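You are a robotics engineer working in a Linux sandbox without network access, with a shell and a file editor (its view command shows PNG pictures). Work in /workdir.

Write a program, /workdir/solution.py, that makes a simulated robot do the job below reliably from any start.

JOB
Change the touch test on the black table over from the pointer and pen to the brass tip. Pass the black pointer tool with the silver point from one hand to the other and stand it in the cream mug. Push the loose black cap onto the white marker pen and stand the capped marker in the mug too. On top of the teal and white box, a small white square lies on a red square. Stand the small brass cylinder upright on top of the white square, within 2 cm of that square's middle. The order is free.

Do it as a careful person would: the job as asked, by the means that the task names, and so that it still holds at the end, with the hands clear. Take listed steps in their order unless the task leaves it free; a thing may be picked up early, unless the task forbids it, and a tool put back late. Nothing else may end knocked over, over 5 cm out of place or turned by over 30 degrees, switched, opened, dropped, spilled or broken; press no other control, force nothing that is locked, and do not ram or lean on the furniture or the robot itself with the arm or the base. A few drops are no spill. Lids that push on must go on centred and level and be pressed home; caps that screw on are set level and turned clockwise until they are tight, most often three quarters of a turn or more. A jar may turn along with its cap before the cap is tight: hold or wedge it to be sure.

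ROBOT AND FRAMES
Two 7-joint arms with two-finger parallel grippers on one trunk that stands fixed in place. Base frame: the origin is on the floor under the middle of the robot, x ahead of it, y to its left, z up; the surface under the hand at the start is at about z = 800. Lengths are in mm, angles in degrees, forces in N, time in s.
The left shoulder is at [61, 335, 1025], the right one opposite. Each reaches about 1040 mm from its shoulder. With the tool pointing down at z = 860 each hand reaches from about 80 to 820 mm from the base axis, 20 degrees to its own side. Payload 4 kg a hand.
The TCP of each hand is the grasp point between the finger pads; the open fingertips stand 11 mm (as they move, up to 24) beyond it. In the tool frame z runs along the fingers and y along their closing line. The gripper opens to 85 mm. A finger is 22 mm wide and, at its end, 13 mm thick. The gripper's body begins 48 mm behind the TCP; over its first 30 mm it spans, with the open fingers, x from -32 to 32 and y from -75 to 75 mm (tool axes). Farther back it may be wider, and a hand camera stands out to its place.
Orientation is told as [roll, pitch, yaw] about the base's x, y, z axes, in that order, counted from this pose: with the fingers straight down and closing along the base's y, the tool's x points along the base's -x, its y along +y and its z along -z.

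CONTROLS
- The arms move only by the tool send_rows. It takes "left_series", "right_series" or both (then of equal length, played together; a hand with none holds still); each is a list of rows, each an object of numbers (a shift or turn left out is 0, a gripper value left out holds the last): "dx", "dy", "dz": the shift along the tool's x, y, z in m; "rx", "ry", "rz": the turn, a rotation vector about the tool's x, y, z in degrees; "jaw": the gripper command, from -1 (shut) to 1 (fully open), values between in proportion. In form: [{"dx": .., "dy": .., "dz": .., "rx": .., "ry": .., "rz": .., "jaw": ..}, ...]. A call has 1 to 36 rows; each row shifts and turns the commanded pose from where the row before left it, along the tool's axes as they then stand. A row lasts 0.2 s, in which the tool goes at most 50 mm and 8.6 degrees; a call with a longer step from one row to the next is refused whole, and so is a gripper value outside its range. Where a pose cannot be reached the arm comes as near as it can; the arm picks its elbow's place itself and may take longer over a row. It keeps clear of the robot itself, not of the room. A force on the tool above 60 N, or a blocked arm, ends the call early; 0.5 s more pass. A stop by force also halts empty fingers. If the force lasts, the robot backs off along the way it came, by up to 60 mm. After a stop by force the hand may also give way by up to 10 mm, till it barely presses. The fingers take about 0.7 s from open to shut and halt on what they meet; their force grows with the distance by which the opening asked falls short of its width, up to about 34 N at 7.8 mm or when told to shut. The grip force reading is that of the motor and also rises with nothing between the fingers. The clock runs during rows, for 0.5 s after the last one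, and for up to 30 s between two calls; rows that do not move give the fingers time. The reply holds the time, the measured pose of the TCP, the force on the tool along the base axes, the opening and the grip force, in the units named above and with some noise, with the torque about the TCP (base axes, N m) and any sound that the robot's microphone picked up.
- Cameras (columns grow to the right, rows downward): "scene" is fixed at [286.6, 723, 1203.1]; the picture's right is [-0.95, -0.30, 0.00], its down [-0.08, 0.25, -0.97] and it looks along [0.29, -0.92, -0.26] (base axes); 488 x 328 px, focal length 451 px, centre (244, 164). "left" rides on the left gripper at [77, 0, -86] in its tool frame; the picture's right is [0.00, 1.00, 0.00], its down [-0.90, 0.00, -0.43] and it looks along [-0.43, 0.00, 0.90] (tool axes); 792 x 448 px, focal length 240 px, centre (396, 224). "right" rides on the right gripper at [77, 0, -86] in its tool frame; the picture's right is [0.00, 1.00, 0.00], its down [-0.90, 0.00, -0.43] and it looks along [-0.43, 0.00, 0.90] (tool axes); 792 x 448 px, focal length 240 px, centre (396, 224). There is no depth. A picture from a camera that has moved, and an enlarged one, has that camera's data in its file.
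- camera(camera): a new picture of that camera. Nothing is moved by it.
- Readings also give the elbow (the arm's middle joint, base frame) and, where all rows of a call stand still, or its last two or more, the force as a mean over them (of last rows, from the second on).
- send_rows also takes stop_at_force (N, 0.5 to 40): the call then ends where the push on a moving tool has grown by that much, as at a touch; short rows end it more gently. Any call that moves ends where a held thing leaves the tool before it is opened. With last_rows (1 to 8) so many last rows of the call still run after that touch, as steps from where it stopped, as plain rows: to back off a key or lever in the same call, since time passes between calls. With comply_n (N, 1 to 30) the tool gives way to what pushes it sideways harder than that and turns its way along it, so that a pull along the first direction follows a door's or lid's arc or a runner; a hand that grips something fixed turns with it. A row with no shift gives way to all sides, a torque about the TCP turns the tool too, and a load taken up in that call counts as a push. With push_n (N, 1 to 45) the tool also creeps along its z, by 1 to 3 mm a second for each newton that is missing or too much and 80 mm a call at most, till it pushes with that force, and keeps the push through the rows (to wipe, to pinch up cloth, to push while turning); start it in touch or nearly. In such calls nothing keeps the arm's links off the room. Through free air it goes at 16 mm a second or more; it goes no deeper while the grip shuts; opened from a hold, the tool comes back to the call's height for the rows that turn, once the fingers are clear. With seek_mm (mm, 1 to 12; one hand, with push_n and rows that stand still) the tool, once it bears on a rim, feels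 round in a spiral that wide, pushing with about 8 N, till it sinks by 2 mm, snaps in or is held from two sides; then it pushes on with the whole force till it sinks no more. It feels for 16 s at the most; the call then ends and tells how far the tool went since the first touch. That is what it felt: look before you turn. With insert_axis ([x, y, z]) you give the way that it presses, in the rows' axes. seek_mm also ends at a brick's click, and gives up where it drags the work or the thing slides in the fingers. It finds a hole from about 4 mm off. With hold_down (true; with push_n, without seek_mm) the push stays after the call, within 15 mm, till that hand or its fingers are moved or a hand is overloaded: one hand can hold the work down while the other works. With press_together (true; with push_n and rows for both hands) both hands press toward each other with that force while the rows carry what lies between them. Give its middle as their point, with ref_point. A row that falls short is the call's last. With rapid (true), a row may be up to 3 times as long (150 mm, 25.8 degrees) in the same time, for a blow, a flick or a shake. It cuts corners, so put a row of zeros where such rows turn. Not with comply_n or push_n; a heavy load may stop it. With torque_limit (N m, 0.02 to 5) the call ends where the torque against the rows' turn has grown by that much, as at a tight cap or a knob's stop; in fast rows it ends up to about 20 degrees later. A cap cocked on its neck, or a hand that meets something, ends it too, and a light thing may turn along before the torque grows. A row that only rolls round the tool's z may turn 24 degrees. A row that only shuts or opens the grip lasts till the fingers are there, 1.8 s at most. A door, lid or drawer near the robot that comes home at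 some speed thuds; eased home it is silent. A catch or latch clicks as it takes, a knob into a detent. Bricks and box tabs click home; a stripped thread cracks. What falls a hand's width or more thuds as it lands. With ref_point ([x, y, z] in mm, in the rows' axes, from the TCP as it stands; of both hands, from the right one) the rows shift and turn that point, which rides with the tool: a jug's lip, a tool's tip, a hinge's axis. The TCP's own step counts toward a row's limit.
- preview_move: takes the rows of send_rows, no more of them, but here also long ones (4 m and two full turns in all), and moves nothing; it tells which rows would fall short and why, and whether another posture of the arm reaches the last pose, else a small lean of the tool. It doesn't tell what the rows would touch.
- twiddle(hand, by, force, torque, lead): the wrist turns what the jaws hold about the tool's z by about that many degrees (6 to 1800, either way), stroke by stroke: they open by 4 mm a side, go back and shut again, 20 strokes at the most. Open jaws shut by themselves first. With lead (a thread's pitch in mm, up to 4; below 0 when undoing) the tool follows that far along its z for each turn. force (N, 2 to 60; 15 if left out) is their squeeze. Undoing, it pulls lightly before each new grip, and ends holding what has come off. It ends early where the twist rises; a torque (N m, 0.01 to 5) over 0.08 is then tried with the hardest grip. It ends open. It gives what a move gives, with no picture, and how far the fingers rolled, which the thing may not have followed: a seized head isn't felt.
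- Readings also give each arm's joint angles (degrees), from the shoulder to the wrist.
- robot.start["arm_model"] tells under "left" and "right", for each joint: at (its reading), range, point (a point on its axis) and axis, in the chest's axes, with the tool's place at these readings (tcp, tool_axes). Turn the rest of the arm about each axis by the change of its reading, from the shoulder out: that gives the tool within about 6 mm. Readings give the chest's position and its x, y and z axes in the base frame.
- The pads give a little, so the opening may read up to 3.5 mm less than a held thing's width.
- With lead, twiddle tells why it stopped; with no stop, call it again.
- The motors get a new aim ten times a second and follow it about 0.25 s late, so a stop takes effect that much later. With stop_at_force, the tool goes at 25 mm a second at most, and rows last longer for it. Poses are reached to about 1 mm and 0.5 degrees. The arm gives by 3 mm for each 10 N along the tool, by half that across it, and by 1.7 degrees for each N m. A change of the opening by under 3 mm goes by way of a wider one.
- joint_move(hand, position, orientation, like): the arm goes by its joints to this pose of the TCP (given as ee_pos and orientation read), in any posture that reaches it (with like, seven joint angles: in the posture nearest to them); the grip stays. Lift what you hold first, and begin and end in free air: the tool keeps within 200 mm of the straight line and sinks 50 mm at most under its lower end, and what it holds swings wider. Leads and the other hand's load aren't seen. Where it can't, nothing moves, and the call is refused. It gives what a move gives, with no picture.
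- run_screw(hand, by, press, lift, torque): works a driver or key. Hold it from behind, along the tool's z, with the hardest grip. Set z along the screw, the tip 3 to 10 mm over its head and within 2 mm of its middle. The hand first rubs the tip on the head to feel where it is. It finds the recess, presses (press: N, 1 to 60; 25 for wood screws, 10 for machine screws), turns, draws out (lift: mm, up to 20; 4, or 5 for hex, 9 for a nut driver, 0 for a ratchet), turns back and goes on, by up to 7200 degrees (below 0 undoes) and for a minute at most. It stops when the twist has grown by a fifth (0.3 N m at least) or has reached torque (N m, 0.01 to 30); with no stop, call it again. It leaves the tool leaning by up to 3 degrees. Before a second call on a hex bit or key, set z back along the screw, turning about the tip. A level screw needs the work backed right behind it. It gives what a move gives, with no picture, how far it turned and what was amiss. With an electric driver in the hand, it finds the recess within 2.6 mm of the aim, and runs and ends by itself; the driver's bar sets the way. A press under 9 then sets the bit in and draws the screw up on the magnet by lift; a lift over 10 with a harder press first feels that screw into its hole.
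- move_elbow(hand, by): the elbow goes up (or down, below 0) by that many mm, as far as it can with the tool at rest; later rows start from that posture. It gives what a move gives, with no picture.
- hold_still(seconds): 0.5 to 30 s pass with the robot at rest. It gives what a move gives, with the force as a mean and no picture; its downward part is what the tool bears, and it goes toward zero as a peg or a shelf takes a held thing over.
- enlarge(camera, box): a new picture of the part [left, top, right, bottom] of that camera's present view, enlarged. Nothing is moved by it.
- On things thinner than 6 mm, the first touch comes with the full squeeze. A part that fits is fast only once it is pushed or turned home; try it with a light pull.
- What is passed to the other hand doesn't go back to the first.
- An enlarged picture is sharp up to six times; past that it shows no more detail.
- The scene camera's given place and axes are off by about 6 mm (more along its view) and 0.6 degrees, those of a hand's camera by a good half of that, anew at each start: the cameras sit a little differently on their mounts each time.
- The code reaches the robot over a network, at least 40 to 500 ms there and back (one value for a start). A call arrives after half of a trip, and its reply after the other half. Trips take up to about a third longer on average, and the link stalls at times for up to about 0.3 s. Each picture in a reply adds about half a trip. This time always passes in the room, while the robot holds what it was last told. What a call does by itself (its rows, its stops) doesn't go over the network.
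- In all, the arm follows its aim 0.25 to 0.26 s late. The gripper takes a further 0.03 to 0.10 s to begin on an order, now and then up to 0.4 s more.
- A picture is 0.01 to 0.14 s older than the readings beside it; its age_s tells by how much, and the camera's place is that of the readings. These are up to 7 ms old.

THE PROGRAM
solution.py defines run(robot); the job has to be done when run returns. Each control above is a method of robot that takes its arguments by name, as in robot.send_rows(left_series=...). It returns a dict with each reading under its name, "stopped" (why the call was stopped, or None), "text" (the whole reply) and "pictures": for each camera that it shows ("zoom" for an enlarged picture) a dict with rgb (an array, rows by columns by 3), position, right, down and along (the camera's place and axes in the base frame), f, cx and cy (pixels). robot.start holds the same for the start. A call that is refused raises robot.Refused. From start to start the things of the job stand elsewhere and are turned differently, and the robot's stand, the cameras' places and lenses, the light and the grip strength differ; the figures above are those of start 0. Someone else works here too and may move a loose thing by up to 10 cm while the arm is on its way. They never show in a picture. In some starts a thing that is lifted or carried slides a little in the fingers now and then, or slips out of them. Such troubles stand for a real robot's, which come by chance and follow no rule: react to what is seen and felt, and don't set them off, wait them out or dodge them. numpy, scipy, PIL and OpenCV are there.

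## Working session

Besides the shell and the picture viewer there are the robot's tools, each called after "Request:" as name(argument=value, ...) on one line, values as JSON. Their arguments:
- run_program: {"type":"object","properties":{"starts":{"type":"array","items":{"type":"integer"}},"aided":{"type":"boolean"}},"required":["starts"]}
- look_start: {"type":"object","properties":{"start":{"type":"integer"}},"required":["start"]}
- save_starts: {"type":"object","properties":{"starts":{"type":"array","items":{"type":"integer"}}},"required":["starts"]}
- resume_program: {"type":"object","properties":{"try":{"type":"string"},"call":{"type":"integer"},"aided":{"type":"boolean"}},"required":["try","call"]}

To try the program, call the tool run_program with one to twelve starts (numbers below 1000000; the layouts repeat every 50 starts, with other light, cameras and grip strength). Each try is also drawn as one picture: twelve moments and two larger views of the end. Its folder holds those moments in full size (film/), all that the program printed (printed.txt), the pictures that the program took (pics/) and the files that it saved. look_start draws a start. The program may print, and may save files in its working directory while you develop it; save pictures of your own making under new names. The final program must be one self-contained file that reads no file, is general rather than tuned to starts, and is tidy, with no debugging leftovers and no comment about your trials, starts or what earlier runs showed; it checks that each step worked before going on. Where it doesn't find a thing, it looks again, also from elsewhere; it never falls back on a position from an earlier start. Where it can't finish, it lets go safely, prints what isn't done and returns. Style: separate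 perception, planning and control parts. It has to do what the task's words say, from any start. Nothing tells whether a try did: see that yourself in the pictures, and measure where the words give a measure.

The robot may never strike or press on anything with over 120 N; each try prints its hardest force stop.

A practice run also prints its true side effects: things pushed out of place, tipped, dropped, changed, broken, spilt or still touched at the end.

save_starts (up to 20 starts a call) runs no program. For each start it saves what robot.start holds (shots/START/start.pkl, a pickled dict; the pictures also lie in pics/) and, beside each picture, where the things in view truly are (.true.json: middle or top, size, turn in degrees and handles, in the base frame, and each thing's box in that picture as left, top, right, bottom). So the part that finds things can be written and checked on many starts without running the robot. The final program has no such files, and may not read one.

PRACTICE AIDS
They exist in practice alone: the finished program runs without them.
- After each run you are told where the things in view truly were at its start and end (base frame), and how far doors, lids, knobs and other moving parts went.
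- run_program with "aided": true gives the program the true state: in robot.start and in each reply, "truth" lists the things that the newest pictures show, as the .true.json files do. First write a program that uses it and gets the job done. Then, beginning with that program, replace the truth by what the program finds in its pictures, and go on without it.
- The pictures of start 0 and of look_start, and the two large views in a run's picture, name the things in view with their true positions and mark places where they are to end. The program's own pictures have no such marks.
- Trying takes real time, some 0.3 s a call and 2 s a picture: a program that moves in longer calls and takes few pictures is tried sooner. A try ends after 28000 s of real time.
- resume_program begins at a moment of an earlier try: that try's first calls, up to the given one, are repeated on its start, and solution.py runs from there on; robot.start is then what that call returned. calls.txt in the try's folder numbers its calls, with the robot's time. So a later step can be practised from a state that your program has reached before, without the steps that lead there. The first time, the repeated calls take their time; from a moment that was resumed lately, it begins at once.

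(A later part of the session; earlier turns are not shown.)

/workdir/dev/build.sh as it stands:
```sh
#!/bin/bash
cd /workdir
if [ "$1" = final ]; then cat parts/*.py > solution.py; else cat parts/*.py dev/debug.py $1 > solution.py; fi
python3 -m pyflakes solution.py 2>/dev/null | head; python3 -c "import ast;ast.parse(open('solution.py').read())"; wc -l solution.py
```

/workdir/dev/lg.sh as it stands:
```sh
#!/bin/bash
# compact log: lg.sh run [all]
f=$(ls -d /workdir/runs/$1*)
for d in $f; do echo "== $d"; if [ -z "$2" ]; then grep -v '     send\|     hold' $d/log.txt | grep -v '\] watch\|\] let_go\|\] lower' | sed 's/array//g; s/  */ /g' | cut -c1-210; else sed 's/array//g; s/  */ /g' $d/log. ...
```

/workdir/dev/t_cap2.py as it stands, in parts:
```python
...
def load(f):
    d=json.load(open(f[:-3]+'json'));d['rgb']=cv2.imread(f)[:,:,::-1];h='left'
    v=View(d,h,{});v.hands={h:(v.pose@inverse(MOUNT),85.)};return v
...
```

```bash
cd /workdir && dev/lg.sh 015 | grep -v "  plan" | cut -c1-170 | head -120
```

```text
== /workdir/runs/015_start14
[9 9s c5] second box [655. 267. 880.] 0.67 -> 0.67
[9 9s c5] recognise box True 0.68 (([654.5, 267. , 880. ]), 0, 1) ([653.0, 267.0, 840.0], -1.0, 0)
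[9 9s c5] second white square [640.5 241. 897. ] 0.51 -> 0.51
[9 9s c6] recognise white square True 0.51 (([640.5, 240.8, 897. ]), 0, 1) ([640.0, 240.0, 894.0], 0.0, 0)
[9 9s c6] second mug [ 552. -249. 847.5] 0.60 -> 0.60
[9 9s c6] recognise mug True 0.6 (([ 551.5, -249. , 847.5]), 0, -1) ([569.0, -252.0, 847.0], -10.0, 0)
[10 9s c9] second marker [573. -86. 808.5] 0.44 -> 0.42
[10 9s c9] recognise marker True 0.45 (([572.8, -86.3, 808.5]), 89, 0) ([572.0, -86.0, 808.0], -2.0, 90)
[10 9s c11] second pointer [804. 2. 811.] 0.52 -> 0.52
[10 9s c11] recognise pointer True 0.53 (([803.8, 1.5, 811. ]), -83, 0) ([802.0, 1.0, 811.0], -84.0, 0)
[10 9s c13] second brass cylinder [498. 193. 820.] 0.56 -> 0.56
[10 9s c13] recognise brass cylinder True 0.57 (([497.8, 192.5, 820. ]), 0, -1) ([497.0, 192.0, 820.0], 180.0, 0)
[10 9s c20] second cap [ 451. -130. 821.] 0.41 -> 0.41
[10 9s c20] recognise cap True 0.42 (([ 451.2, -129.8, 821. ]), 0, -1) ([449.0, -130.0, 821.0], 0.0, 0)
[10 9s c20] pick cap
[12 33s c21] plan 0.9 l[ 447. -123. 839.] tilt 40 az -60 tw -60 44.0 o[ 7.7 -0. 2.7] ax-40.0
[16 36s c23] recognise cap True 0.43 (([ 451.4, -129.9, 821. ]), 0, -1) ([449.0, -130.0, 821.0], 0.0, 0)
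[31 61s c26] second cap [ 504.8 -211.6 809.1] 0.48 -> 0.48
[31 61s c26] recognise cap True 0.51 (([ 504.8, -211.9, 809.1]), 127, 0) ([503.0, -212.0, 808.0], 38.0, 90)
[35 67s c29] recognise cap True 0.49 (([ 504.3, -210.7, 809.1]), 128, 0) ([503.0, -212.0, 808.0], 38.0, 90)
[35 67s c29] MOUTH 127 -52
[35 67s c29] pick cap
[37 75s c29] plan 1.1 l[ 495. -198. 828.] tilt 20 az -52 tw -52 44.0 o[-11.3 -0. 15.8] ax70.0
[41 79s c32] recognise cap True 0.41 (([ 504.5, -211.4, 809.1]), -52, 0) ([503.0, -212.0, 808.0], 38.0, 90)
[55 104s c35] second cap [ 416.3 -144. 809.1] 0.57 -> 0.57
[55 104s c35] recognise cap True 0.53 (([ 416.7, -144.1, 809.1]), -46, 0) ([415.0, -144.0, 808.0], 44.0, 90)
[59 110s c38] recognise cap True 0.44 (([ 415.8, -144.3, 809.1]), -45, 0) ([415.0, -144.0, 808.0], 44.0, 90)
[59 110s c38] MOUTH -46 135
[59 110s c38] pick cap
[59 110s c38] plan 0.9 r[ 416. -144. 827.] tilt 0 az 106 tw -45 44.0 o[21. -0. 17.4] ax-90.0
[63 116s c41] recognise cap True 0.43 (([ 415.8, -144.3, 809.1]), 135, 0) ([415.0, -144.0, 808.0], 44.0, 90)
[76 136s c44] second cap [ 493.6 -211.8 809.1] 0.26 -> 0.28
[76 136s c44] recognise cap False None None ([502.0, -214.0, 808.0], 72.0, 90)
[80 143s c46] second cap [ 503.6 -213.8 809.1] 0.37 -> 0.43
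[80 143s c46] recognise cap True 0.4 (([ 503.2, -213.1, 809.1]), 163, 0) ([502.0, -214.0, 808.0], 72.0, 90)
[84 148s c49] recognise cap True 0.42 (([ 503.2, -212.6, 809.1]), 162, 0) ([502.0, -214.0, 808.0], 72.0, 90)
[84 148s c49] MOUTH 163 -18
[84 148s c49] pick cap
[84 148s c50] plan 1.2 r[ 488. -208. 828.] tilt 20 az -18 tw -18 44.0 o[-11.3 -0. 15.8] ax70.0
[88 156s c53] recognise cap True 0.44 (([ 502.9, -213.3, 809.1]), -19, 0) ([502.0, -214.0, 808.0], 72.0, 90)
[102 176s c55] second cap [ 386.6 -188.2 809.1] 0.44 -> 0.48
[102 176s c55] recognise cap True 0.41 (([ 386.3, -188.3, 809.1]), -19, 0) ([386.0, -189.0, 808.0], 72.0, 90)
[106 181s c58] recognise cap True 0.39 (([ 386.5, -188.6, 809.1]), -20, 0) ([386.0, -189.0, 808.0], 72.0, 90)
[106 181s c58] MOUTH -19 160
[108 187s c59] END []
== /workdir/runs/015_start53
[9 11s c5] second box [653. 266. 880.] 0.70 -> 0.70
[9 11s c5] recognise box True 0.7 (([653.2, 266.5, 880. ]), 0, 1) ([653.0, 267.0, 840.0], -1.0, 0)
[9 11s c5] second white square [640.2 239.5 897. ] 0.53 -> 0.53
[9 11s c5] recognise white square True 0.54 (([639.8, 239.5, 897. ]), 0, 1) ([640.0, 240.0, 894.0], 0.0, 0)
[9 11s c6] second mug [ 642. -204. 847.5] 0.63 -> 0.63
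[9 11s c6] recognise mug True 0.63 (([ 642. , -204.2, 847.5]), 0, -1) ([643.0, -187.0, 847.0], 88.0, 0)
[10 11s c8] second marker [572. -86. 808.5] 0.42 -> 0.42
[10 11s c9] recognise marker True 0.44 (([571.8, -85.8, 808.5]), 89, 0) ([572.0, -86.0, 808.0], -2.0, 90)
[11 11s c11] second pointer [868. -35. 811.] 0.41 -> 0.52
[11 11s c11] recognise pointer True 0.42 (([868. , -34.8, 811. ]), 29, 0) ([868.0, -35.0, 811.0], 28.0, 0)
[11 11s c12] second brass cylinder [505. -74. 820.] 0.65 -> 0.65
[11 11s c12] recognise brass cylinder True 0.65 (([504.8, -74. , 820. ]), 0, -1) ([505.0, -74.0, 820.0], 128.0, 0)
[11 11s c20] second cap [ 449. -129. 821.] 0.41 -> 0.41
[11 11s c20] recognise cap True 0.42 (([ 449. , -129.6, 821. ]), 0, -1) ([449.0, -130.0, 821.0], 0.0, 0)
[11 11s c20] pick cap
[13 35s c20] plan 0.9 r[ 453. -136. 839.] tilt 40 az 120 tw -60 44.0 o[-7.7 -0. 2.7] ax40.0
[17 40s c23] recognise cap True 0.48 (([ 449.4, -129.5, 821. ]), 0, -1) ([449.0, -130.0, 821.0], 0.0, 0)
[30 62s c26] second cap [403.1 -61.4 809.1] 0.34 -> 0.32
[30 62s c26] recognise cap True 0.32 (([403.3, -61.6, 809.1]), -77, 0) ([404.0, -62.0, 808.0], 13.0, 90)
[34 69s c29] recognise cap True 0.39 (([403.3, -60.9, 809.1]), -77, 0) ([404.0, -62.0, 808.0], 13.0, 90)
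[34 69s c29] MOUTH -77 103
[34 69s c29] pick cap
[34 69s c29] plan 0.8 r[405. -70. 827.] tilt 0 az 74 tw 103 44.0 o[-12. -0. 17.4] ax90.0
[38 80s c32] recognise cap True 0.43 (([404.5, -61.9, 809.1]), 103, 0) ([404.0, -62.0, 808.0], 13.0, 90)
[50 101s c35] second cap [383.4 -16.4 809.1] 0.33 -> 0.38
[50 101s c35] recognise cap True 0.35 (([382.8, -16.9, 809.1]), 108, 0) ([382.0, -17.0, 808.0], 15.0, 90)
[54 111s c38] recognise cap True 0.32 (([382. , -16.4, 809.1]), 107, 0) ([382.0, -17.0, 808.0], 15.0, 90)
[54 111s c38] recognise marker False 0.16 (([571.8, -85.8, 808.5]), 89, 0) ([572.0, -86.0, 808.0], -2.0, 90)
[54 111s c38] MOUTH 108 -73
[54 111s c38] pick cap
[54 111s c39] plan 0.8 r[379. -8. 827.] tilt 0 az 180 tw 107 44.0 o[12. -0. 17.4] ax-90.0
[58 122s c42] recognise cap True 0.48 (([382.5, -16.7, 809.1]), -75, 0) ([382.0, -17.0, 808.0], 15.0, 90)
[70 143s c44] second cap [362.4 72.4 821. ] 0.40 -> 0.39
[70 143s c44] recognise cap True 0.45 (([362.9, 72.7, 821. ]), 0, -1) ([362.0, 72.0, 821.0], 61.0, 180)
[76 153s c47] recognise cap True 0.4 (([362.7, 73. , 821. ]), 0, -1) ([362.0, 72.0, 821.0], 61.0, 180)
[76 153s c47] MOUTH 0 90
[76 153s c47] pick cap
[76 153s c48] plan 2.3 l[367. 80. 830.] tilt 40 az -120 tw 60 44.0 o[13.5 -0. 28. ] ax-140.0
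[80 162s c51] recognise cap True 0.55 (([361.7, 72. , 821. ]), 90, 1) ([362.0, 72.0, 821.0], 61.0, 180)
[93 184s c53] second cap [310.8 23.3 809.1] 0.45 -> 0.49
[93 184s c53] recognise cap True 0.51 (([311.3, 22.8, 809.1]), -119, 0) ([311.0, 24.0, 808.0], -29.0, 90)
[97 190s c56] recognise cap True 0.3 (([311.5, 22.2, 809.1]), -117, 0) ([311.0, 24.0, 808.0], -29.0, 90)
[97 190s c56] MOUTH -119 -117
[99 199s c57] END []
```

```bash
cd /workdir && ls runs/015_start14/pics | grep png | tr '\n' ' '; cat dev/mont.py
```

```text
000_left.png 000_right.png 000_scene.png 002_left.png 003_right.png 006_left.png 007_right.png 009_left.png 010_right.png 011_zoom.png 019_left.png 020_zoom.png 039_right.png 043_right.png 044_zoom.png 050_left.png 051_zoom.png 069_right.png 073_right.png 074_zoom.png 078_right.png 079_zoom.png 094_right.png 095_zoom.png 098_right.png 099_zoom.png 103_right.png 104_zoom.png 108_right.png 109_zoom.png 124_right.png 125_zoom.png 128_right.png 129_zoom.png import sys,cv2,numpy as np
def mont(files,cols,out,scale=1.0,label=True):
    ims=[cv2.imread(f) if isinstance(f,str) else f for f in files]
    h=max(i.shape[0] for i in ims);w=max(i.shape[1] for i in ims)
    rows=(len(ims)+cols-1)//cols
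    M=np.zeros((rows*h,cols*w,3),np.uint8)
    for k,i in enumerate(ims):
        r,c=divmod(k,cols);M[r*h:r*h+i.shape[0],c*w:c*w+i.shape[1]]=i
        if label and isinstance(files[k],str): cv2.putText(M,files[k][-28:],(c*w+3,r*h+14),0,0.45,(0,255,255),1)
    if scale!=1: M=cv2.resize(M,None,fx=scale,fy=scale,interpolation=cv2.INTER_AREA if scale<1 else cv2.INTER_CUBIC)
    cv2.imwrite(out,M)
if __name__=='__main__':
    mont(sys.argv[4:],int(sys.argv[2]),sys.argv[1],float(sys.argv[3]))
```

```bash
cd /workdir && p=runs/015_start14/pics; python3 dev/mont.py dev/m1.png 2 0.7 $p/044_zoom.png $p/074_zoom.png $p/104_zoom.png $p/129_zoom.png; for n in 044 074 104 129; do python3 -c "
import json;d=json.load(open('$p/${n}_zoom.json'));print(d['position'],d['along'])"; done
```

```text
[439.2, -45.4, 935.7] [0.2579, -0.873, -0.4141]
[466.7, -319.6, 933.5] [-0.3024, 0.8672, -0.3955]
[400.6, -70.7, 943.2] [0.4107, -0.7763, -0.4783]
[533.8, -222.7, 969.9] [-0.8004, 0.1323, -0.5846]
```

View /workdir/dev/m1.png

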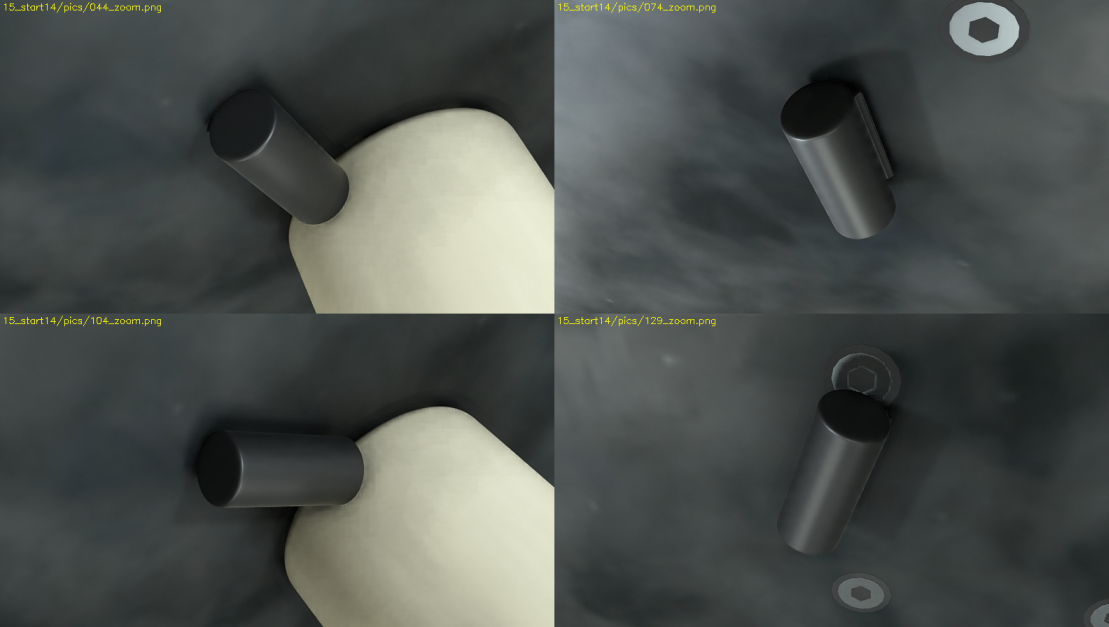

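```bash
cd /workdir && dev/build.sh
```

```text
2181 solution.py
```

Request:
run_program(starts=[2,0,3,4,6,11], aided=true)

```text
start 2: the program ran to its end; ended at 325 s after 309 calls; force stops 0; side effects: none; picture: runs/016_start2/film.png
truly, at the start (base frame, mm): black pointer tool middle [850.0, -12.0, 811.0], turned 68.0 degrees; mug middle [722.0, -83.0, 847.0], turned -174.0 degrees; white marker pen middle [572.0, -136.0, 808.0], turned -2.0 degrees; brass test cylinder middle [497.0, 126.0, 820.0], turned 133.0 degrees; white square middle [640.0, 190.0, 894.0], turned 0.0 degrees; red test square middle [640.0, 190.0, 886.0], turned 0.0 degrees; teal and white box middle [653.0, 217.0, 840.0], turned -1.0 degrees; black marker cap middle [449.0, -180.0, 821.0], turned 0.0 degrees; lamp head middle [648.0, 285.0, 1375.0], turned to 0.0 degrees (shut -25.0, open 25.0); camera lead middle [828.0, 189.0, 1028.0]; lower lamp arm middle [598.0, 513.0, 1084.0], turned to 0.0 degrees (shut -20.0, open 20.0); lamp swivel foot middle [658.0, 428.0, 890.0], turned to 0.0 degrees (shut -60.0, open 60.0); upper lamp arm middle [593.0, 519.0, 1245.0], turned to 0.0 degrees (shut -25.0, open 25.0)
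truly, at the end (base frame, mm): black pointer tool middle [850.0, -12.0, 811.0], turned 68.0 degrees; mug middle [722.0, -83.0, 847.0], turned -174.0 degrees; white marker pen middle [721.0, -73.0, 871.0], turned -138.0 degrees; brass test cylinder middle [641.0, 189.0, 917.0], turned 134.0 degrees; white square middle [640.0, 190.0, 894.0], turned 0.0 degrees; red test square middle [640.0, 190.0, 886.0], turned 0.0 degrees; teal and white box middle [653.0, 217.0, 840.0], turned -1.0 degrees; lamp swivel foot middle [658.0, 428.0, 890.0], turned to 0.0 degrees (shut -60.0, open 60.0); lower lamp arm middle [598.0, 513.0, 1084.0], turned to 0.0 degrees (shut -20.0, open 20.0); black marker cap middle [705.0, -71.0, 925.0], turned 22.0 degrees; camera lead middle [828.0, 189.0, 1028.0]; upper lamp arm middle [593.0, 519.0, 1245.0], turned to 0.0 degrees (shut -25.0, open 25.0)
truly, parts that move: lamp head turns from -25 (shut) to 25 (open) degrees: 0 at the start, 0 to 0 on the way, 0 at the end; lower lamp arm turns from -20 (shut) to 20 (open) degrees: 0 at the start, 0 to 0 on the way, 0 at the end; lamp swivel foot turns from -60 (shut) to 60 (open) degrees: 0 at the start, 0 to 0 on the way, 0 at the end; upper lamp arm turns from -25 (shut) to 25 (open) degrees: 0 at the start, 0 to 0 on the way, 0 at the end
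Trouble: the fingers met something on their way to the pointer
Trouble: the fingers met something on their way to the pointer
Trouble: the fingers met something on their way to the pointer
Trouble: the fingers did not close properly on the marker
Trouble: no way was found to get there
Trouble: no way was found to get there
Trouble: no way was found to get there
Trouble: no way was found to get there
Trouble: no way was found to get there
Trouble: no way was found to get there
Trouble: no way was found to get there
Trouble: no way was found to get there
Trouble: no way was found to get there
Trouble: no way was found to get there
Trouble: no way was found to get there
Trouble: no way was found to get there
Not done: the pointer is not passed over and standing in the mug
placed 2 calls 309 cpu 93

start 0: the program ran to its end; ended at 829 s after 549 calls; force stops 0; side effects: none; picture: runs/016_start0/film.png
truly, at the start (base frame, mm): black pointer tool middle [770.0, -274.0, 811.0], turned -89.0 degrees; mug middle [674.0, -322.0, 847.0], turned -173.0 degrees; white marker pen middle [622.0, -136.0, 808.0], turned -2.0 degrees; brass test cylinder middle [556.0, 130.0, 820.0], turned 112.0 degrees; white square middle [690.0, 190.0, 894.0], turned 0.0 degrees; black marker cap middle [499.0, -180.0, 821.0], turned 0.0 degrees; red test square middle [690.0, 190.0, 886.0], turned 0.0 degrees; lamp head middle [698.0, 285.0, 1375.0], turned to 0.0 degrees (shut -25.0, open 25.0); teal and white box middle [703.0, 217.0, 840.0], turned -1.0 degrees; lower lamp arm middle [648.0, 513.0, 1084.0], turned to 0.0 degrees (shut -20.0, open 20.0)
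truly, at the end (base frame, mm): black pointer tool middle [682.0, -380.0, 865.0], turned -39.0 degrees; mug middle [676.0, -397.0, 847.0], turned -162.0 degrees; white marker pen middle [708.0, -386.0, 885.0], turned -15.0 degrees; brass test cylinder middle [691.0, 190.0, 917.0], turned 112.0 degrees; white square middle [690.0, 190.0, 894.0], turned 0.0 degrees; red test square middle [690.0, 190.0, 886.0], turned 0.0 degrees; teal and white box middle [703.0, 217.0, 840.0], turned -1.0 degrees; black marker cap middle [707.0, -386.0, 828.0], turned 36.0 degrees
truly, parts that move: lamp head turns from -25 (shut) to 25 (open) degrees: 0 at the start, 0 to 0 on the way, 0 at the end; lower lamp arm turns from -20 (shut) to 20 (open) degrees: 0 at the start, 0 to 0 on the way, 0 at the end; lamp swivel foot turns from -60 (shut) to 60 (open) degrees: 0 at the start, 0 to 0 on the way, 0 at the end; upper lamp arm turns from -25 (shut) to 25 (open) degrees: 0 at the start, 0 to 0 on the way, 0 at the end
Trouble: the right hand did not get through: stopped in row 26 (right hand): the held thing left the tool; the commanded pose is now the measured one
Trouble: the pointer slipped out of the fingers
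Trouble: the cap did not go on
Trouble: the marker slipped out of the fingers
Trouble: the cap did not go on
Trouble: the cap did not go on
Trouble: the cap did not go on
Done.
placed 3 calls 549 cpu 97

start 3: the program ran to its end; ended at 550 s after 367 calls; force stops 0; side effects: none; picture: runs/016_start3/film.png
truly, at the start (base frame, mm): black pointer tool middle [868.0, -35.0, 811.0], turned 28.0 degrees; mug middle [643.0, -187.0, 847.0], turned 88.0 degrees; white marker pen middle [572.0, -86.0, 808.0], turned -2.0 degrees; brass test cylinder middle [505.0, -74.0, 820.0], turned 128.0 degrees; white square middle [640.0, 240.0, 894.0], turned 0.0 degrees; red test square middle [640.0, 240.0, 886.0], turned 0.0 degrees; black marker cap middle [449.0, -130.0, 821.0], turned 0.0 degrees; teal and white box middle [653.0, 267.0, 840.0], turned -1.0 degrees; lamp head middle [648.0, 335.0, 1375.0], turned to 0.0 degrees (shut -25.0, open 25.0); camera lead middle [828.0, 239.0, 1028.0]
truly, at the end (base frame, mm): black pointer tool middle [632.0, -193.0, 865.0], turned -37.0 degrees; mug middle [643.0, -187.0, 847.0], turned 88.0 degrees; white marker pen middle [659.0, -200.0, 871.0], turned 49.0 degrees; brass test cylinder middle [641.0, 240.0, 917.0], turned 133.0 degrees; white square middle [640.0, 240.0, 894.0], turned 0.0 degrees; red test square middle [640.0, 240.0, 886.0], turned 0.0 degrees; teal and white box middle [653.0, 267.0, 840.0], turned -1.0 degrees; black marker cap middle [658.0, -200.0, 928.0], turned 8.0 degrees; lower lamp arm middle [598.0, 563.0, 1084.0], turned to 0.0 degrees (shut -20.0, open 20.0); camera lead middle [828.0, 239.0, 1028.0]
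truly, parts that move: lamp head turns from -25 (shut) to 25 (open) degrees: 0 at the start, 0 to 0 on the way, 0 at the end; lamp swivel foot turns from -60 (shut) to 60 (open) degrees: 0 at the start, 0 to 0 on the way, 0 at the end; lower lamp arm turns from -20 (shut) to 20 (open) degrees: 0 at the start, 0 to 0 on the way, 0 at the end; upper lamp arm turns from -25 (shut) to 25 (open) degrees: 0 at the start, 0 to 0 on the way, 0 at the end
Trouble: the cap did not go on
Trouble: the cap did not go on
Trouble: the cap did not go on
Done.
placed 3 calls 367 cpu 77

start 4: the program ran to its end; ended at 373 s after 195 calls; force stops 0; side effects: none; picture: runs/016_start4/film.png
truly, at the start (base frame, mm): black pointer tool middle [840.0, 108.0, 811.0], turned -122.0 degrees; mug middle [627.0, -197.0, 847.0], turned -57.0 degrees; white marker pen middle [572.0, -36.0, 808.0], turned -2.0 degrees; brass test cylinder middle [667.0, 96.0, 820.0], turned -145.0 degrees; white square middle [640.0, 290.0, 894.0], turned 0.0 degrees; black marker cap middle [449.0, -80.0, 821.0], turned 0.0 degrees; red test square middle [640.0, 290.0, 886.0], turned 0.0 degrees; lamp head middle [648.0, 385.0, 1375.0], turned to 0.0 degrees (shut -25.0, open 25.0)
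truly, at the end (base frame, mm): black pointer tool middle [606.0, -173.0, 864.0], turned -17.0 degrees; mug middle [627.0, -197.0, 847.0], turned -57.0 degrees; white marker pen middle [636.0, -174.0, 871.0], turned 50.0 degrees; brass test cylinder middle [639.0, 290.0, 917.0], turned -155.0 degrees; white square middle [640.0, 290.0, 894.0], turned 0.0 degrees; red test square middle [640.0, 290.0, 886.0], turned 0.0 degrees; teal and white box middle [653.0, 317.0, 840.0], turned -1.0 degrees; black marker cap middle [635.0, -174.0, 928.0], turned 0.0 degrees; lamp swivel foot middle [658.0, 528.0, 890.0], turned to 0.0 degrees (shut -60.0, open 60.0); lower lamp arm middle [598.0, 613.0, 1084.0], turned to 0.0 degrees (shut -20.0, open 20.0); camera lead middle [828.0, 289.0, 1028.0]
truly, parts that move: lamp head turns from -25 (shut) to 25 (open) degrees: 0 at the start, 0 to 0 on the way, 0 at the end; lamp swivel foot turns from -60 (shut) to 60 (open) degrees: 0 at the start, 0 to 0 on the way, 0 at the end; lower lamp arm turns from -20 (shut) to 20 (open) degrees: 0 at the start, 0 to 0 on the way, 0 at the end; upper lamp arm turns from -25 (shut) to 25 (open) degrees: 0 at the start, 0 to 0 on the way, 0 at the end
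Done.
placed 3 calls 195 cpu 52

start 6: the program ran to its end; ended at 1279 s after 975 calls; force stops 0; side effects: none; picture: runs/016_start6/film.png
truly, at the start (base frame, mm): black pointer tool middle [796.0, -56.0, 811.0], turned -100.0 degrees; mug middle [629.0, -249.0, 847.0], turned 94.0 degrees; white marker pen middle [622.0, -86.0, 808.0], turned -2.0 degrees; brass test cylinder middle [860.0, -5.0, 820.0], turned 31.0 degrees; white square middle [690.0, 240.0, 894.0], turned 0.0 degrees; black marker cap middle [499.0, -130.0, 821.0], turned 0.0 degrees; red test square middle [690.0, 240.0, 886.0], turned 0.0 degrees; teal and white box middle [703.0, 267.0, 840.0], turned -1.0 degrees; lamp head middle [698.0, 335.0, 1375.0], turned to 0.0 degrees (shut -25.0, open 25.0)
truly, at the end (base frame, mm): black pointer tool middle [634.0, -263.0, 858.0], turned -21.0 degrees; mug middle [629.0, -249.0, 847.0], turned 94.0 degrees; white marker pen middle [455.0, 137.0, 809.0], turned -153.0 degrees; brass test cylinder middle [692.0, 241.0, 917.0], turned 25.0 degrees; white square middle [690.0, 240.0, 894.0], turned 0.0 degrees; red test square middle [690.0, 240.0, 886.0], turned 0.0 degrees; teal and white box middle [703.0, 267.0, 840.0], turned -1.0 degrees; black marker cap middle [476.0, 85.0, 810.0], turned -158.0 degrees; lamp swivel foot middle [708.0, 478.0, 890.0], turned to 0.0 degrees (shut -60.0, open 60.0); lower lamp arm middle [648.0, 563.0, 1084.0], turned to 0.0 degrees (shut -20.0, open 20.0); camera lead middle [878.0, 239.0, 1028.0]
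truly, parts that move: lamp head turns from -25 (shut) to 25 (open) degrees: 0 at the start, 0 to 0 on the way, 0 at the end; lamp swivel foot turns from -60 (shut) to 60 (open) degrees: 0 at the start, 0 to 0 on the way, 0 at the end; lower lamp arm turns from -20 (shut) to 20 (open) degrees: 0 at the start, 0 to 0 on the way, 0 at the end; upper lamp arm turns from -25 (shut) to 25 (open) degrees: 0 at the start, 0 to 0 on the way, 0 at the end; blue camera button slides from 0 (shut) to 4 (open) mm: -0 at the start, -0 to -0 on the way, -0 at the end; red power switch turns from 0 (shut) to 90 (open) degrees: 90 at the start, 90 to 90 on the way, 90 at the end; green start button slides from 0 (shut) to 4 (open) mm: -0 at the start, -0 to -0 on the way, -0 at the end
Trouble: the mug is no longer where it was
Trouble: the mug was not found
Trouble: the mug was not found
Trouble: the right hand did not get through: stopped in row 5 (right hand): the held thing left the tool; the commanded pose is now the measured one
Trouble: the mug was not found
Trouble: the mug was not found
Trouble: the mug was not found
Trouble: the mug was not found
Trouble: the mug was not found
Trouble: the mug was not found
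Trouble: the mug was not found
Trouble: the mug was not found
Trouble: the mug was not found
Trouble: the mug was not found
Trouble: the mug was not found
Trouble: the mug was not found
Not done: the marker is not capped and standing in the mug
placed 2 calls 975 cpu 222

start 11: the program ran to its end; ended at 301 s after 193 calls; force stops 0; side effects: none; picture: runs/016_start11/film.png
truly, at the start (base frame, mm): black pointer tool middle [559.0, -100.0, 811.0], turned 108.0 degrees; mug middle [716.0, -131.0, 847.0], turned -108.0 degrees; white marker pen middle [622.0, -136.0, 808.0], turned -2.0 degrees; brass test cylinder middle [771.0, -32.0, 820.0], turned 96.0 degrees; white square middle [690.0, 190.0, 894.0], turned 0.0 degrees; black marker cap middle [499.0, -180.0, 821.0], turned 0.0 degrees; lamp head middle [698.0, 285.0, 1375.0], turned to 0.0 degrees (shut -25.0, open 25.0)
truly, at the end (base frame, mm): black pointer tool middle [712.0, -105.0, 864.0], turned -28.0 degrees; mug middle [716.0, -131.0, 847.0], turned -108.0 degrees; white marker pen middle [731.0, -130.0, 871.0], turned 43.0 degrees; brass test cylinder middle [690.0, 190.0, 917.0], turned 116.0 degrees; white square middle [690.0, 190.0, 894.0], turned 0.0 degrees; red test square middle [690.0, 190.0, 886.0], turned 0.0 degrees; teal and white box middle [703.0, 217.0, 840.0], turned -1.0 degrees; lamp swivel foot middle [708.0, 428.0, 890.0], turned to 0.0 degrees (shut -60.0, open 60.0); lower lamp arm middle [648.0, 513.0, 1084.0], turned to 0.0 degrees (shut -20.0, open 20.0); black marker cap middle [730.0, -131.0, 928.0], turned 9.0 degrees; upper lamp arm middle [643.0, 519.0, 1245.0], turned to 0.0 degrees (shut -25.0, open 25.0); camera lead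 middle [878.0, 189.0, 1028.0]
truly, parts that move: lamp head turns from -25 (shut) to 25 (open) degrees: 0 at the start, 0 to 0 on the way, 0 at the end; lower lamp arm turns from -20 (shut) to 20 (open) degrees: 0 at the start, 0 to 0 on the way, 0 at the end; lamp swivel foot turns from -60 (shut) to 60 (open) degrees: 0 at the start, 0 to 0 on the way, 0 at the end; upper lamp arm turns from -25 (shut) to 25 (open) degrees: 0 at the start, 0 to 0 on the way, 0 at the end
Done.
placed 3 calls 193 cpu 61
```

```bash
cd /workdir && dev/lg.sh 016_start3 | grep -v "  plan\|second" | cut -c1-200 | sed -n '9,75p'
```

```text
[11 10s c20] stow_pointer 
[11 10s c20] pick pointer
[13 34s c21] plan 2.2 r[850. -44. 828.] tilt 30 az 28 tw 28 48.0 o[-41.6 -0. -4.3] ax60.0
[17 36s c22] recognise pointer True 0.57 (([868. , -34.5, 811. ]), 28, 0) ([868.0, -35.0, 811.0], 28.0, 0)
[23 47s c22] take_over_pointer right
[32 58s c24] held pointer right 2 0.42 o[-41.6 -0. -4.3] ax60.0 -> o[-41.6 -1. -4.7] ax58.8 | mid [406.9 63.9 889. ] tilt 153.8 ([407.0, 62.0, 889.0], -158.0, 87)
[35 66s c24] hand_on right
[37 69s c24] bring_over left mug
[37 69s c25] plan 2.0 l[ 630. -186. 925.] tilt 44 az -60 tw -60 40.0 
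[48 88s c27] held pointer left 2 0.49 o[ 6.9 -0.8 6.2] ax-40.0 -> o[ 6.6 -0.4 6. ] ax-37.6 | mid [ 638.2 -199.7 989.3] tilt 173.4 ([638.0, -199.0, 989.0], -59.0, 85)
[50 88s c27] recognise mug True 0.43 (([ 641.8, -204.5, 847.5]), 0, -1) ([643.0, -187.0, 847.0], 88.0, 0)
[50 88s c27] plan 1.3 l[ 630. -187. 926.] tilt 42 az -50 tw -50 40.0 
[54 100s c28] recognise mug True 0.62 (([ 642. , -205.2, 847.5]), 0, -1) ([643.0, -187.0, 847.0], 88.0, 0)
[56 103s c28] check_mug pointer
[66 115s c29] recognise mug True 0.52 (([ 642. , -204.5, 847.5]), 0, -1) ([643.0, -187.0, 847.0], 88.0, 0)
[66 115s c32] recognise cap False 0.2 (([ 449.8, -129.4, 821. ]), 0, -1) ([449.0, -130.0, 821.0], 0.0, 0)
[66 115s c36] in mug pointer 0.29 [ 632.6 -193.3 865.3] tilt 169.1 ([632.0, -193.0, 865.0], -37.0, 80)
[66 115s c36] stow_marker 
[66 115s c37] pick cap
[68 127s c37] plan 0.4 l[ 445. -125. 842.] tilt 35 az -45 tw -45 44.0 o[5.7 0. 3.7] ax-35.0
[72 131s c40] recognise cap True 0.49 (([ 450.6, -129.1, 821. ]), 0, -1) ([449.0, -130.0, 821.0], 0.0, 0)
[78 144s c40] pick marker
[80 148s c40] plan 1.9 r[ 572. -105. 826.] tilt 0 az 72 tw 101 48.0 o[-45. -0. 17.5] ax90.0
[84 153s c41] recognise marker True 0.47 (([572. , -85.3, 808.5]), 89, 0) ([572.0, -86.0, 808.0], -2.0, 90)
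[90 164s c42] press_cap right
[90 164s c42] aim_cap right
[99 172s c43] held cap left 2 0.40 o[5.7 0. 3.7] ax-35.0 -> o[ 4.9 -0.5 2.2] ax-44.0 | mid [475.4 144.1 965.6] tilt 109.8 ([477.0, 141.0, 966.0], 17.0, 67)
[101 172s c44] held marker right 2 0.51 o[-47. -0. 17.5] ax90.0 -> o[-47. -0. 15.5] ax89.4 | mid [430.4 70.8 905. ] tilt 66.3 ([430.0, 71.0, 904.0], 88.0, 66)
[106 177s c44] held cap left 2 0.37 o[ 4.9 -0.5 2.2] ax-44.0 -> o[ 5.9 -0.7 0.7] ax-44.0 | mid [479. 140.3 965.5] tilt 112.9 ([480.0, 137.0, 965.0], 21.0, 64)
[108 177s c45] held marker right 2 0.47 o[-47. -0. 15.5] ax89.4 -> o[-47. -0. 16.5] ax90.0 | mid [430.1 71.2 904.8] tilt 65.8 ([430.0, 71.0, 904.0], 88.0, 66)
[147 238s c45] TROUBLE in press_cap the cap did not go on
[147 238s c45] stow_marker 
[147 238s c45] press_cap right
[147 238s c45] aim_cap right
[158 247s c46] held cap left 2 0.35 o[ 5.9 -0.7 0.7] ax-44.0 -> o[ 5.9 -0.5 1.2] ax-44.0 | mid [477.2 138.9 965.6] tilt 114.4 ([478.0, 136.0, 965.0], 20.0, 63)
[160 247s c47] held marker right 2 0.52 o[-47. -0. 16.5] ax90.0 -> o[-47. 0.5 17.4] ax90.6 | mid [426.5 68.3 901.7] tilt 66.0 ([427.0, 68.0, 902.0], 89.0, 67)
[164 257s c47] TROUBLE in press_cap the cap did not go on
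[164 257s c47] stow_marker 
[164 257s c47] press_cap right
[164 257s c47] aim_cap right
[175 266s c49] held cap left 2 0.37 o[ 5.9 -0.5 1.2] ax-44.0 -> o[ 6.4 -1.7 -0.3] ax-44.0 | mid [477.6 138.4 966.4] tilt 113.7 ([478.0, 135.0, 967.0], 19.0, 64)
[177 266s c49] held marker right 2 0.44 o[-47. 0.5 17.4] ax90.6 -> o[-47. 0.5 17.4] ax90.6 | mid [422.8 65.7 898.6] tilt 66.8 ([423.0, 65.0, 899.0], 90.0, 67)
[182 270s c50] held cap left 2 0.40 o[ 6.4 -1.7 -0.3] ax-44.0 -> o[ 6.4 -1.2 -0.3] ax-44.0 | mid [469.4 132.5 957.6] tilt 112.7 ([470.0, 129.0, 958.0], 19.0, 65)
[184 270s c50] held marker right 2 0.48 o[-47. 0.5 17.4] ax90.6 -> o[-47. 0.5 17.4] ax90.6 | mid [422.7 65.7 898.5] tilt 66.8 ([423.0, 65.0, 899.0], 90.0, 67)
[223 332s c50] TROUBLE in press_cap the cap did not go on
[223 332s c50] lay_down left left
[223 332s c51] plan 1.9 l[675. -0. 837.] tilt 44 az -17 tw -15 34.2 
[233 349s c54] recognise cap True 0.46 (([684.1, -4.5, 821. ]), 0, -1) ([680.0, -5.0, 821.0], 28.0, 0)
[233 349s c54] lay_down right right
[233 349s c55] plan 0.8 r[ 485. -309. 825.] tilt 1 az -151 tw 29 33.0 
[240 362s c56] recognise marker True 0.58 (([ 499.5, -298.5, 808.5]), 29, 0) ([500.0, -299.0, 808.0], -61.0, 90)
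[240 362s c56] set_brass 
[240 362s c56] pick brass cylinder
[242 365s c57] plan 0.2 l[499. -70. 834.] tilt 40 az -30 tw -30 52.0 o[ 9.6 -0. 0.2] ax-40.0
[246 368s c57] recognise brass cylinder True 0.52 (([505.5, -72.8, 820. ]), 0, -1) ([505.0, -74.0, 820.0], 128.0, 0)
[251 377s c58] bring_over left white square
[251 377s c58] plan 2.1 l[634. 246. 931.] tilt 40 az -30 tw -30 41.0 
[259 388s c59] held brass cylinder left 2 0.51 o[ 9.6 -0. 0.2] ax-40.0 -> o[10.9 -0.2 -0.9] ax-44.9 | mid [641.6 242.2 953.9] tilt 174.6 ([642.0, 240.0, 953.0], 128.0, 0)
[261 388s c59] recognise white square True 0.33 (([640.2, 242. , 897. ]), 0, 1) ([640.0, 240.0, 894.0], 0.0, 0)
[261 388s c59] plan 1.7 l[633. 244. 929.] tilt 45 az -23 tw -19 41.0 
[267 400s c60] check_square 
[273 408s c61] recognise brass cylinder True 0.44 (([642.2, 240.8, 917. ]), 0, -1) ([641.0, 240.0, 917.0], 133.0, 0)
[273 408s c61] recognise white square True 0.52 (([640.2, 241.2, 897. ]), 0, 1) ([640.0, 240.0, 894.0], 0.0, 0)
[273 408s c61] stow_marker 
[279 414s c64] recognise cap True 0.57 (([681.6, -4.2, 821. ]), 0, -1) ([680.0, -5.0, 821.0], 28.0, 0)
[279 414s c64] pick cap
[281 421s c65] plan 0.3 l[676. -1. 842.] tilt 35 az -30 tw -30 44.0 o[5.7 0. 3.7] ax-35.0
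```

```bash
cd /workdir && dev/lg.sh 016_start6 | grep -v "  plan" | cut -c1-200 | sed -n '1,60p'
```

```text
== /workdir/runs/016_start6
[9 9s c5] recognise box True 0.68 (([703.5, 266. , 880. ]), 0, 1) ([703.0, 267.0, 840.0], -1.0, 0)
[9 9s c6] recognise white square True 0.54 (([690.5, 239.2, 897. ]), 0, 1) ([690.0, 240.0, 894.0], 0.0, 0)
[9 9s c7] recognise mug True 0.65 (([ 629.8, -266.8, 847.5]), 0, -1) ([629.0, -249.0, 847.0], 94.0, 0)
[10 9s c10] recognise marker True 0.44 (([622.2, -86.5, 808.5]), 88, 0) ([622.0, -86.0, 808.0], -2.0, 90)
[10 9s c12] recognise pointer True 0.5 (([796.5, -56.2, 811. ]), -99, 0) ([796.0, -56.0, 811.0], -100.0, 0)
[10 9s c13] recognise brass cylinder True 0.6 (([859.2, -5.8, 820. ]), 0, -1) ([860.0, -5.0, 820.0], 31.0, 0)
[10 9s c21] recognise cap True 0.44 (([ 499.8, -129.8, 821. ]), 0, -1) ([499.0, -130.0, 821.0], 0.0, 0)
[10 9s c21] stow_pointer 
[10 9s c21] pick pointer
[12 32s c22] plan 2.0 r[794. -63. 828.] tilt 30 az 69 tw 69 56.0 o[48.5 0. 47.7] ax-120.0
[16 36s c23] recognise pointer True 0.5 (([796.2, -56. , 811. ]), -100, 0) ([796.0, -56.0, 811.0], -100.0, 0)
[21 44s c23] take_over_pointer right
[30 54s c25] held pointer right 2 0.36 o[51.1 0. 49.2] ax-120.0 -> o[50.6 0.6 48.7] ax-120.0 | mid [421.1 8.7 892.8] tilt 88.2 ([421.0, 9.0, 893.0], -118.0, 10)
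[34 61s c25] hand_on right
[36 64s c25] bring_over left mug
[36 64s c26] plan 2.7 l[ 619. -248. 921.] tilt 54 az -60 tw -60 40.0 
[47 82s c28] held pointer left 2 0.30 o[9.2 0.1 4.3] ax-50.3 -> o[9.7 0.3 4.8] ax-50.3 | mid [ 623.8 -261.7 988.3] tilt 175.7 ([625.0, -260.0, 989.0], -60.0, 94)
[49 82s c28] recognise mug True 0.62 (([ 629.8, -267.2, 847.5]), 0, -1) ([629.0, -249.0, 847.0], 94.0, 0)
[49 82s c28] plan 1.6 l[ 634. -253. 922.] tilt 50 az -59 tw -61 40.0 
[54 93s c29] recognise mug True 0.63 (([ 629.5, -267.8, 847.5]), 0, -1) ([629.0, -249.0, 847.0], 94.0, 0)
[56 96s c29] check_mug pointer
[66 108s c30] recognise mug True 0.6 (([ 630. , -266.8, 847.5]), 0, -1) ([629.0, -249.0, 847.0], 94.0, 0)
[66 108s c34] in mug pointer 0.17 [ 634.1 -263.9 859.2] tilt 148.0 ([634.0, -263.0, 858.0], -21.0, 120)
[66 108s c34] stow_marker 
[66 108s c35] pick cap
[68 116s c35] plan 0.5 l[ 496. -123. 840.] tilt 45 az -60 tw -60 44.0 o[ 7.1 -0. 4.9] ax-45.0
[72 119s c38] recognise cap True 0.3 (([ 501.8, -130.9, 821. ]), 0, -1) ([499.0, -130.0, 821.0], 0.0, 0)
[77 129s c38] pick marker
[79 133s c39] plan 0.8 r[622. -93. 826.] tilt 0 az 60 tw 88 44.0 o[-58. -0. 17.5] ax90.0
[83 137s c40] recognise marker True 0.45 (([621.8, -85.8, 808.5]), 88, 0) ([622.0, -86.0, 808.0], -2.0, 90)
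[89 146s c40] press_cap right
[89 146s c40] aim_cap right
[98 153s c41] held cap left 2 0.38 o[ 7.1 -0. 4.9] ax-45.0 -> o[5.8 1.5 3.2] ax-43.4 | mid [466.5 94.6 938.2] tilt 109.4 ([467.0, 95.0, 938.0], -20.0, 75)
[100 153s c42] held marker right 2 0.41 o[-58. -0. 17.5] ax90.0 -> o[-57.5 -0. 17.5] ax90.0 | mid [424.1 13.2 896.3] tilt 73.2 ([423.0, 13.0, 896.0], 78.0, 73)
[120 183s c42] hand_on right
[122 186s c42] bring_over left mug
[122 186s c43] plan 2.9 l[ 615. -281. 948.] tilt 43 az -43 tw -39 34.0 
[133 203s c45] held capped marker left 2 0.35 o[-91.6 -4.6 106.3] ax136.6 -> o[-95.8 -1.9 102.7] ax135.6 | mid [ 614.5 -284.3 993.3] tilt 1.4 ([616.0, -285.0, 993.0], 37.0, 5)
[135 203s c45] recognise mug False 0.27 (([ 630. , -266.8, 847.5]), 0, -1) ([629.0, -249.0, 847.0], 94.0, 0)
[135 203s c45] TROUBLE in confirm the mug is no longer where it was
[135 203s c45] stow_marker 
[141 214s c46] recognise mug False None None ([629.0, -249.0, 847.0], 94.0, 0)
[144 217s c46] recognise mug False None None ([629.0, -249.0, 847.0], 94.0, 0)
[148 220s c47] recognise mug False None None ([629.0, -249.0, 847.0], 94.0, 0)
[151 223s c47] recognise mug False None None ([629.0, -249.0, 847.0], 94.0, 0)
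[154 226s c48] recognise mug False None None ([629.0, -249.0, 847.0], 94.0, 0)
[157 230s c49] recognise mug False None None ([629.0, -249.0, 847.0], 94.0, 0)
[160 233s c49] recognise mug False None None ([629.0, -249.0, 847.0], 94.0, 0)
[163 237s c50] recognise mug False None None ([629.0, -249.0, 847.0], 94.0, 0)
[166 242s c50] recognise mug False None None ([629.0, -249.0, 847.0], 94.0, 0)
[169 246s c51] recognise mug False None None ([629.0, -249.0, 847.0], 94.0, 0)
[172 251s c52] recognise mug False None None ([629.0, -249.0, 847.0], 94.0, 0)
[175 255s c53] recognise mug False None None ([629.0, -249.0, 847.0], 94.0, 0)
[178 259s c53] recognise mug False None None ([629.0, -249.0, 847.0], 94.0, 0)
[181 264s c54] recognise mug False None None ([629.0, -249.0, 847.0], 94.0, 0)
[184 270s c55] recognise mug False None None ([629.0, -249.0, 847.0], 94.0, 0)
[187 272s c56] recognise mug False None None ([629.0, -249.0, 847.0], 94.0, 0)
[190 278s c57] recognise mug False None None ([629.0, -249.0, 847.0], 94.0, 0)
[190 278s c57] TROUBLE in find the mug was not found
```

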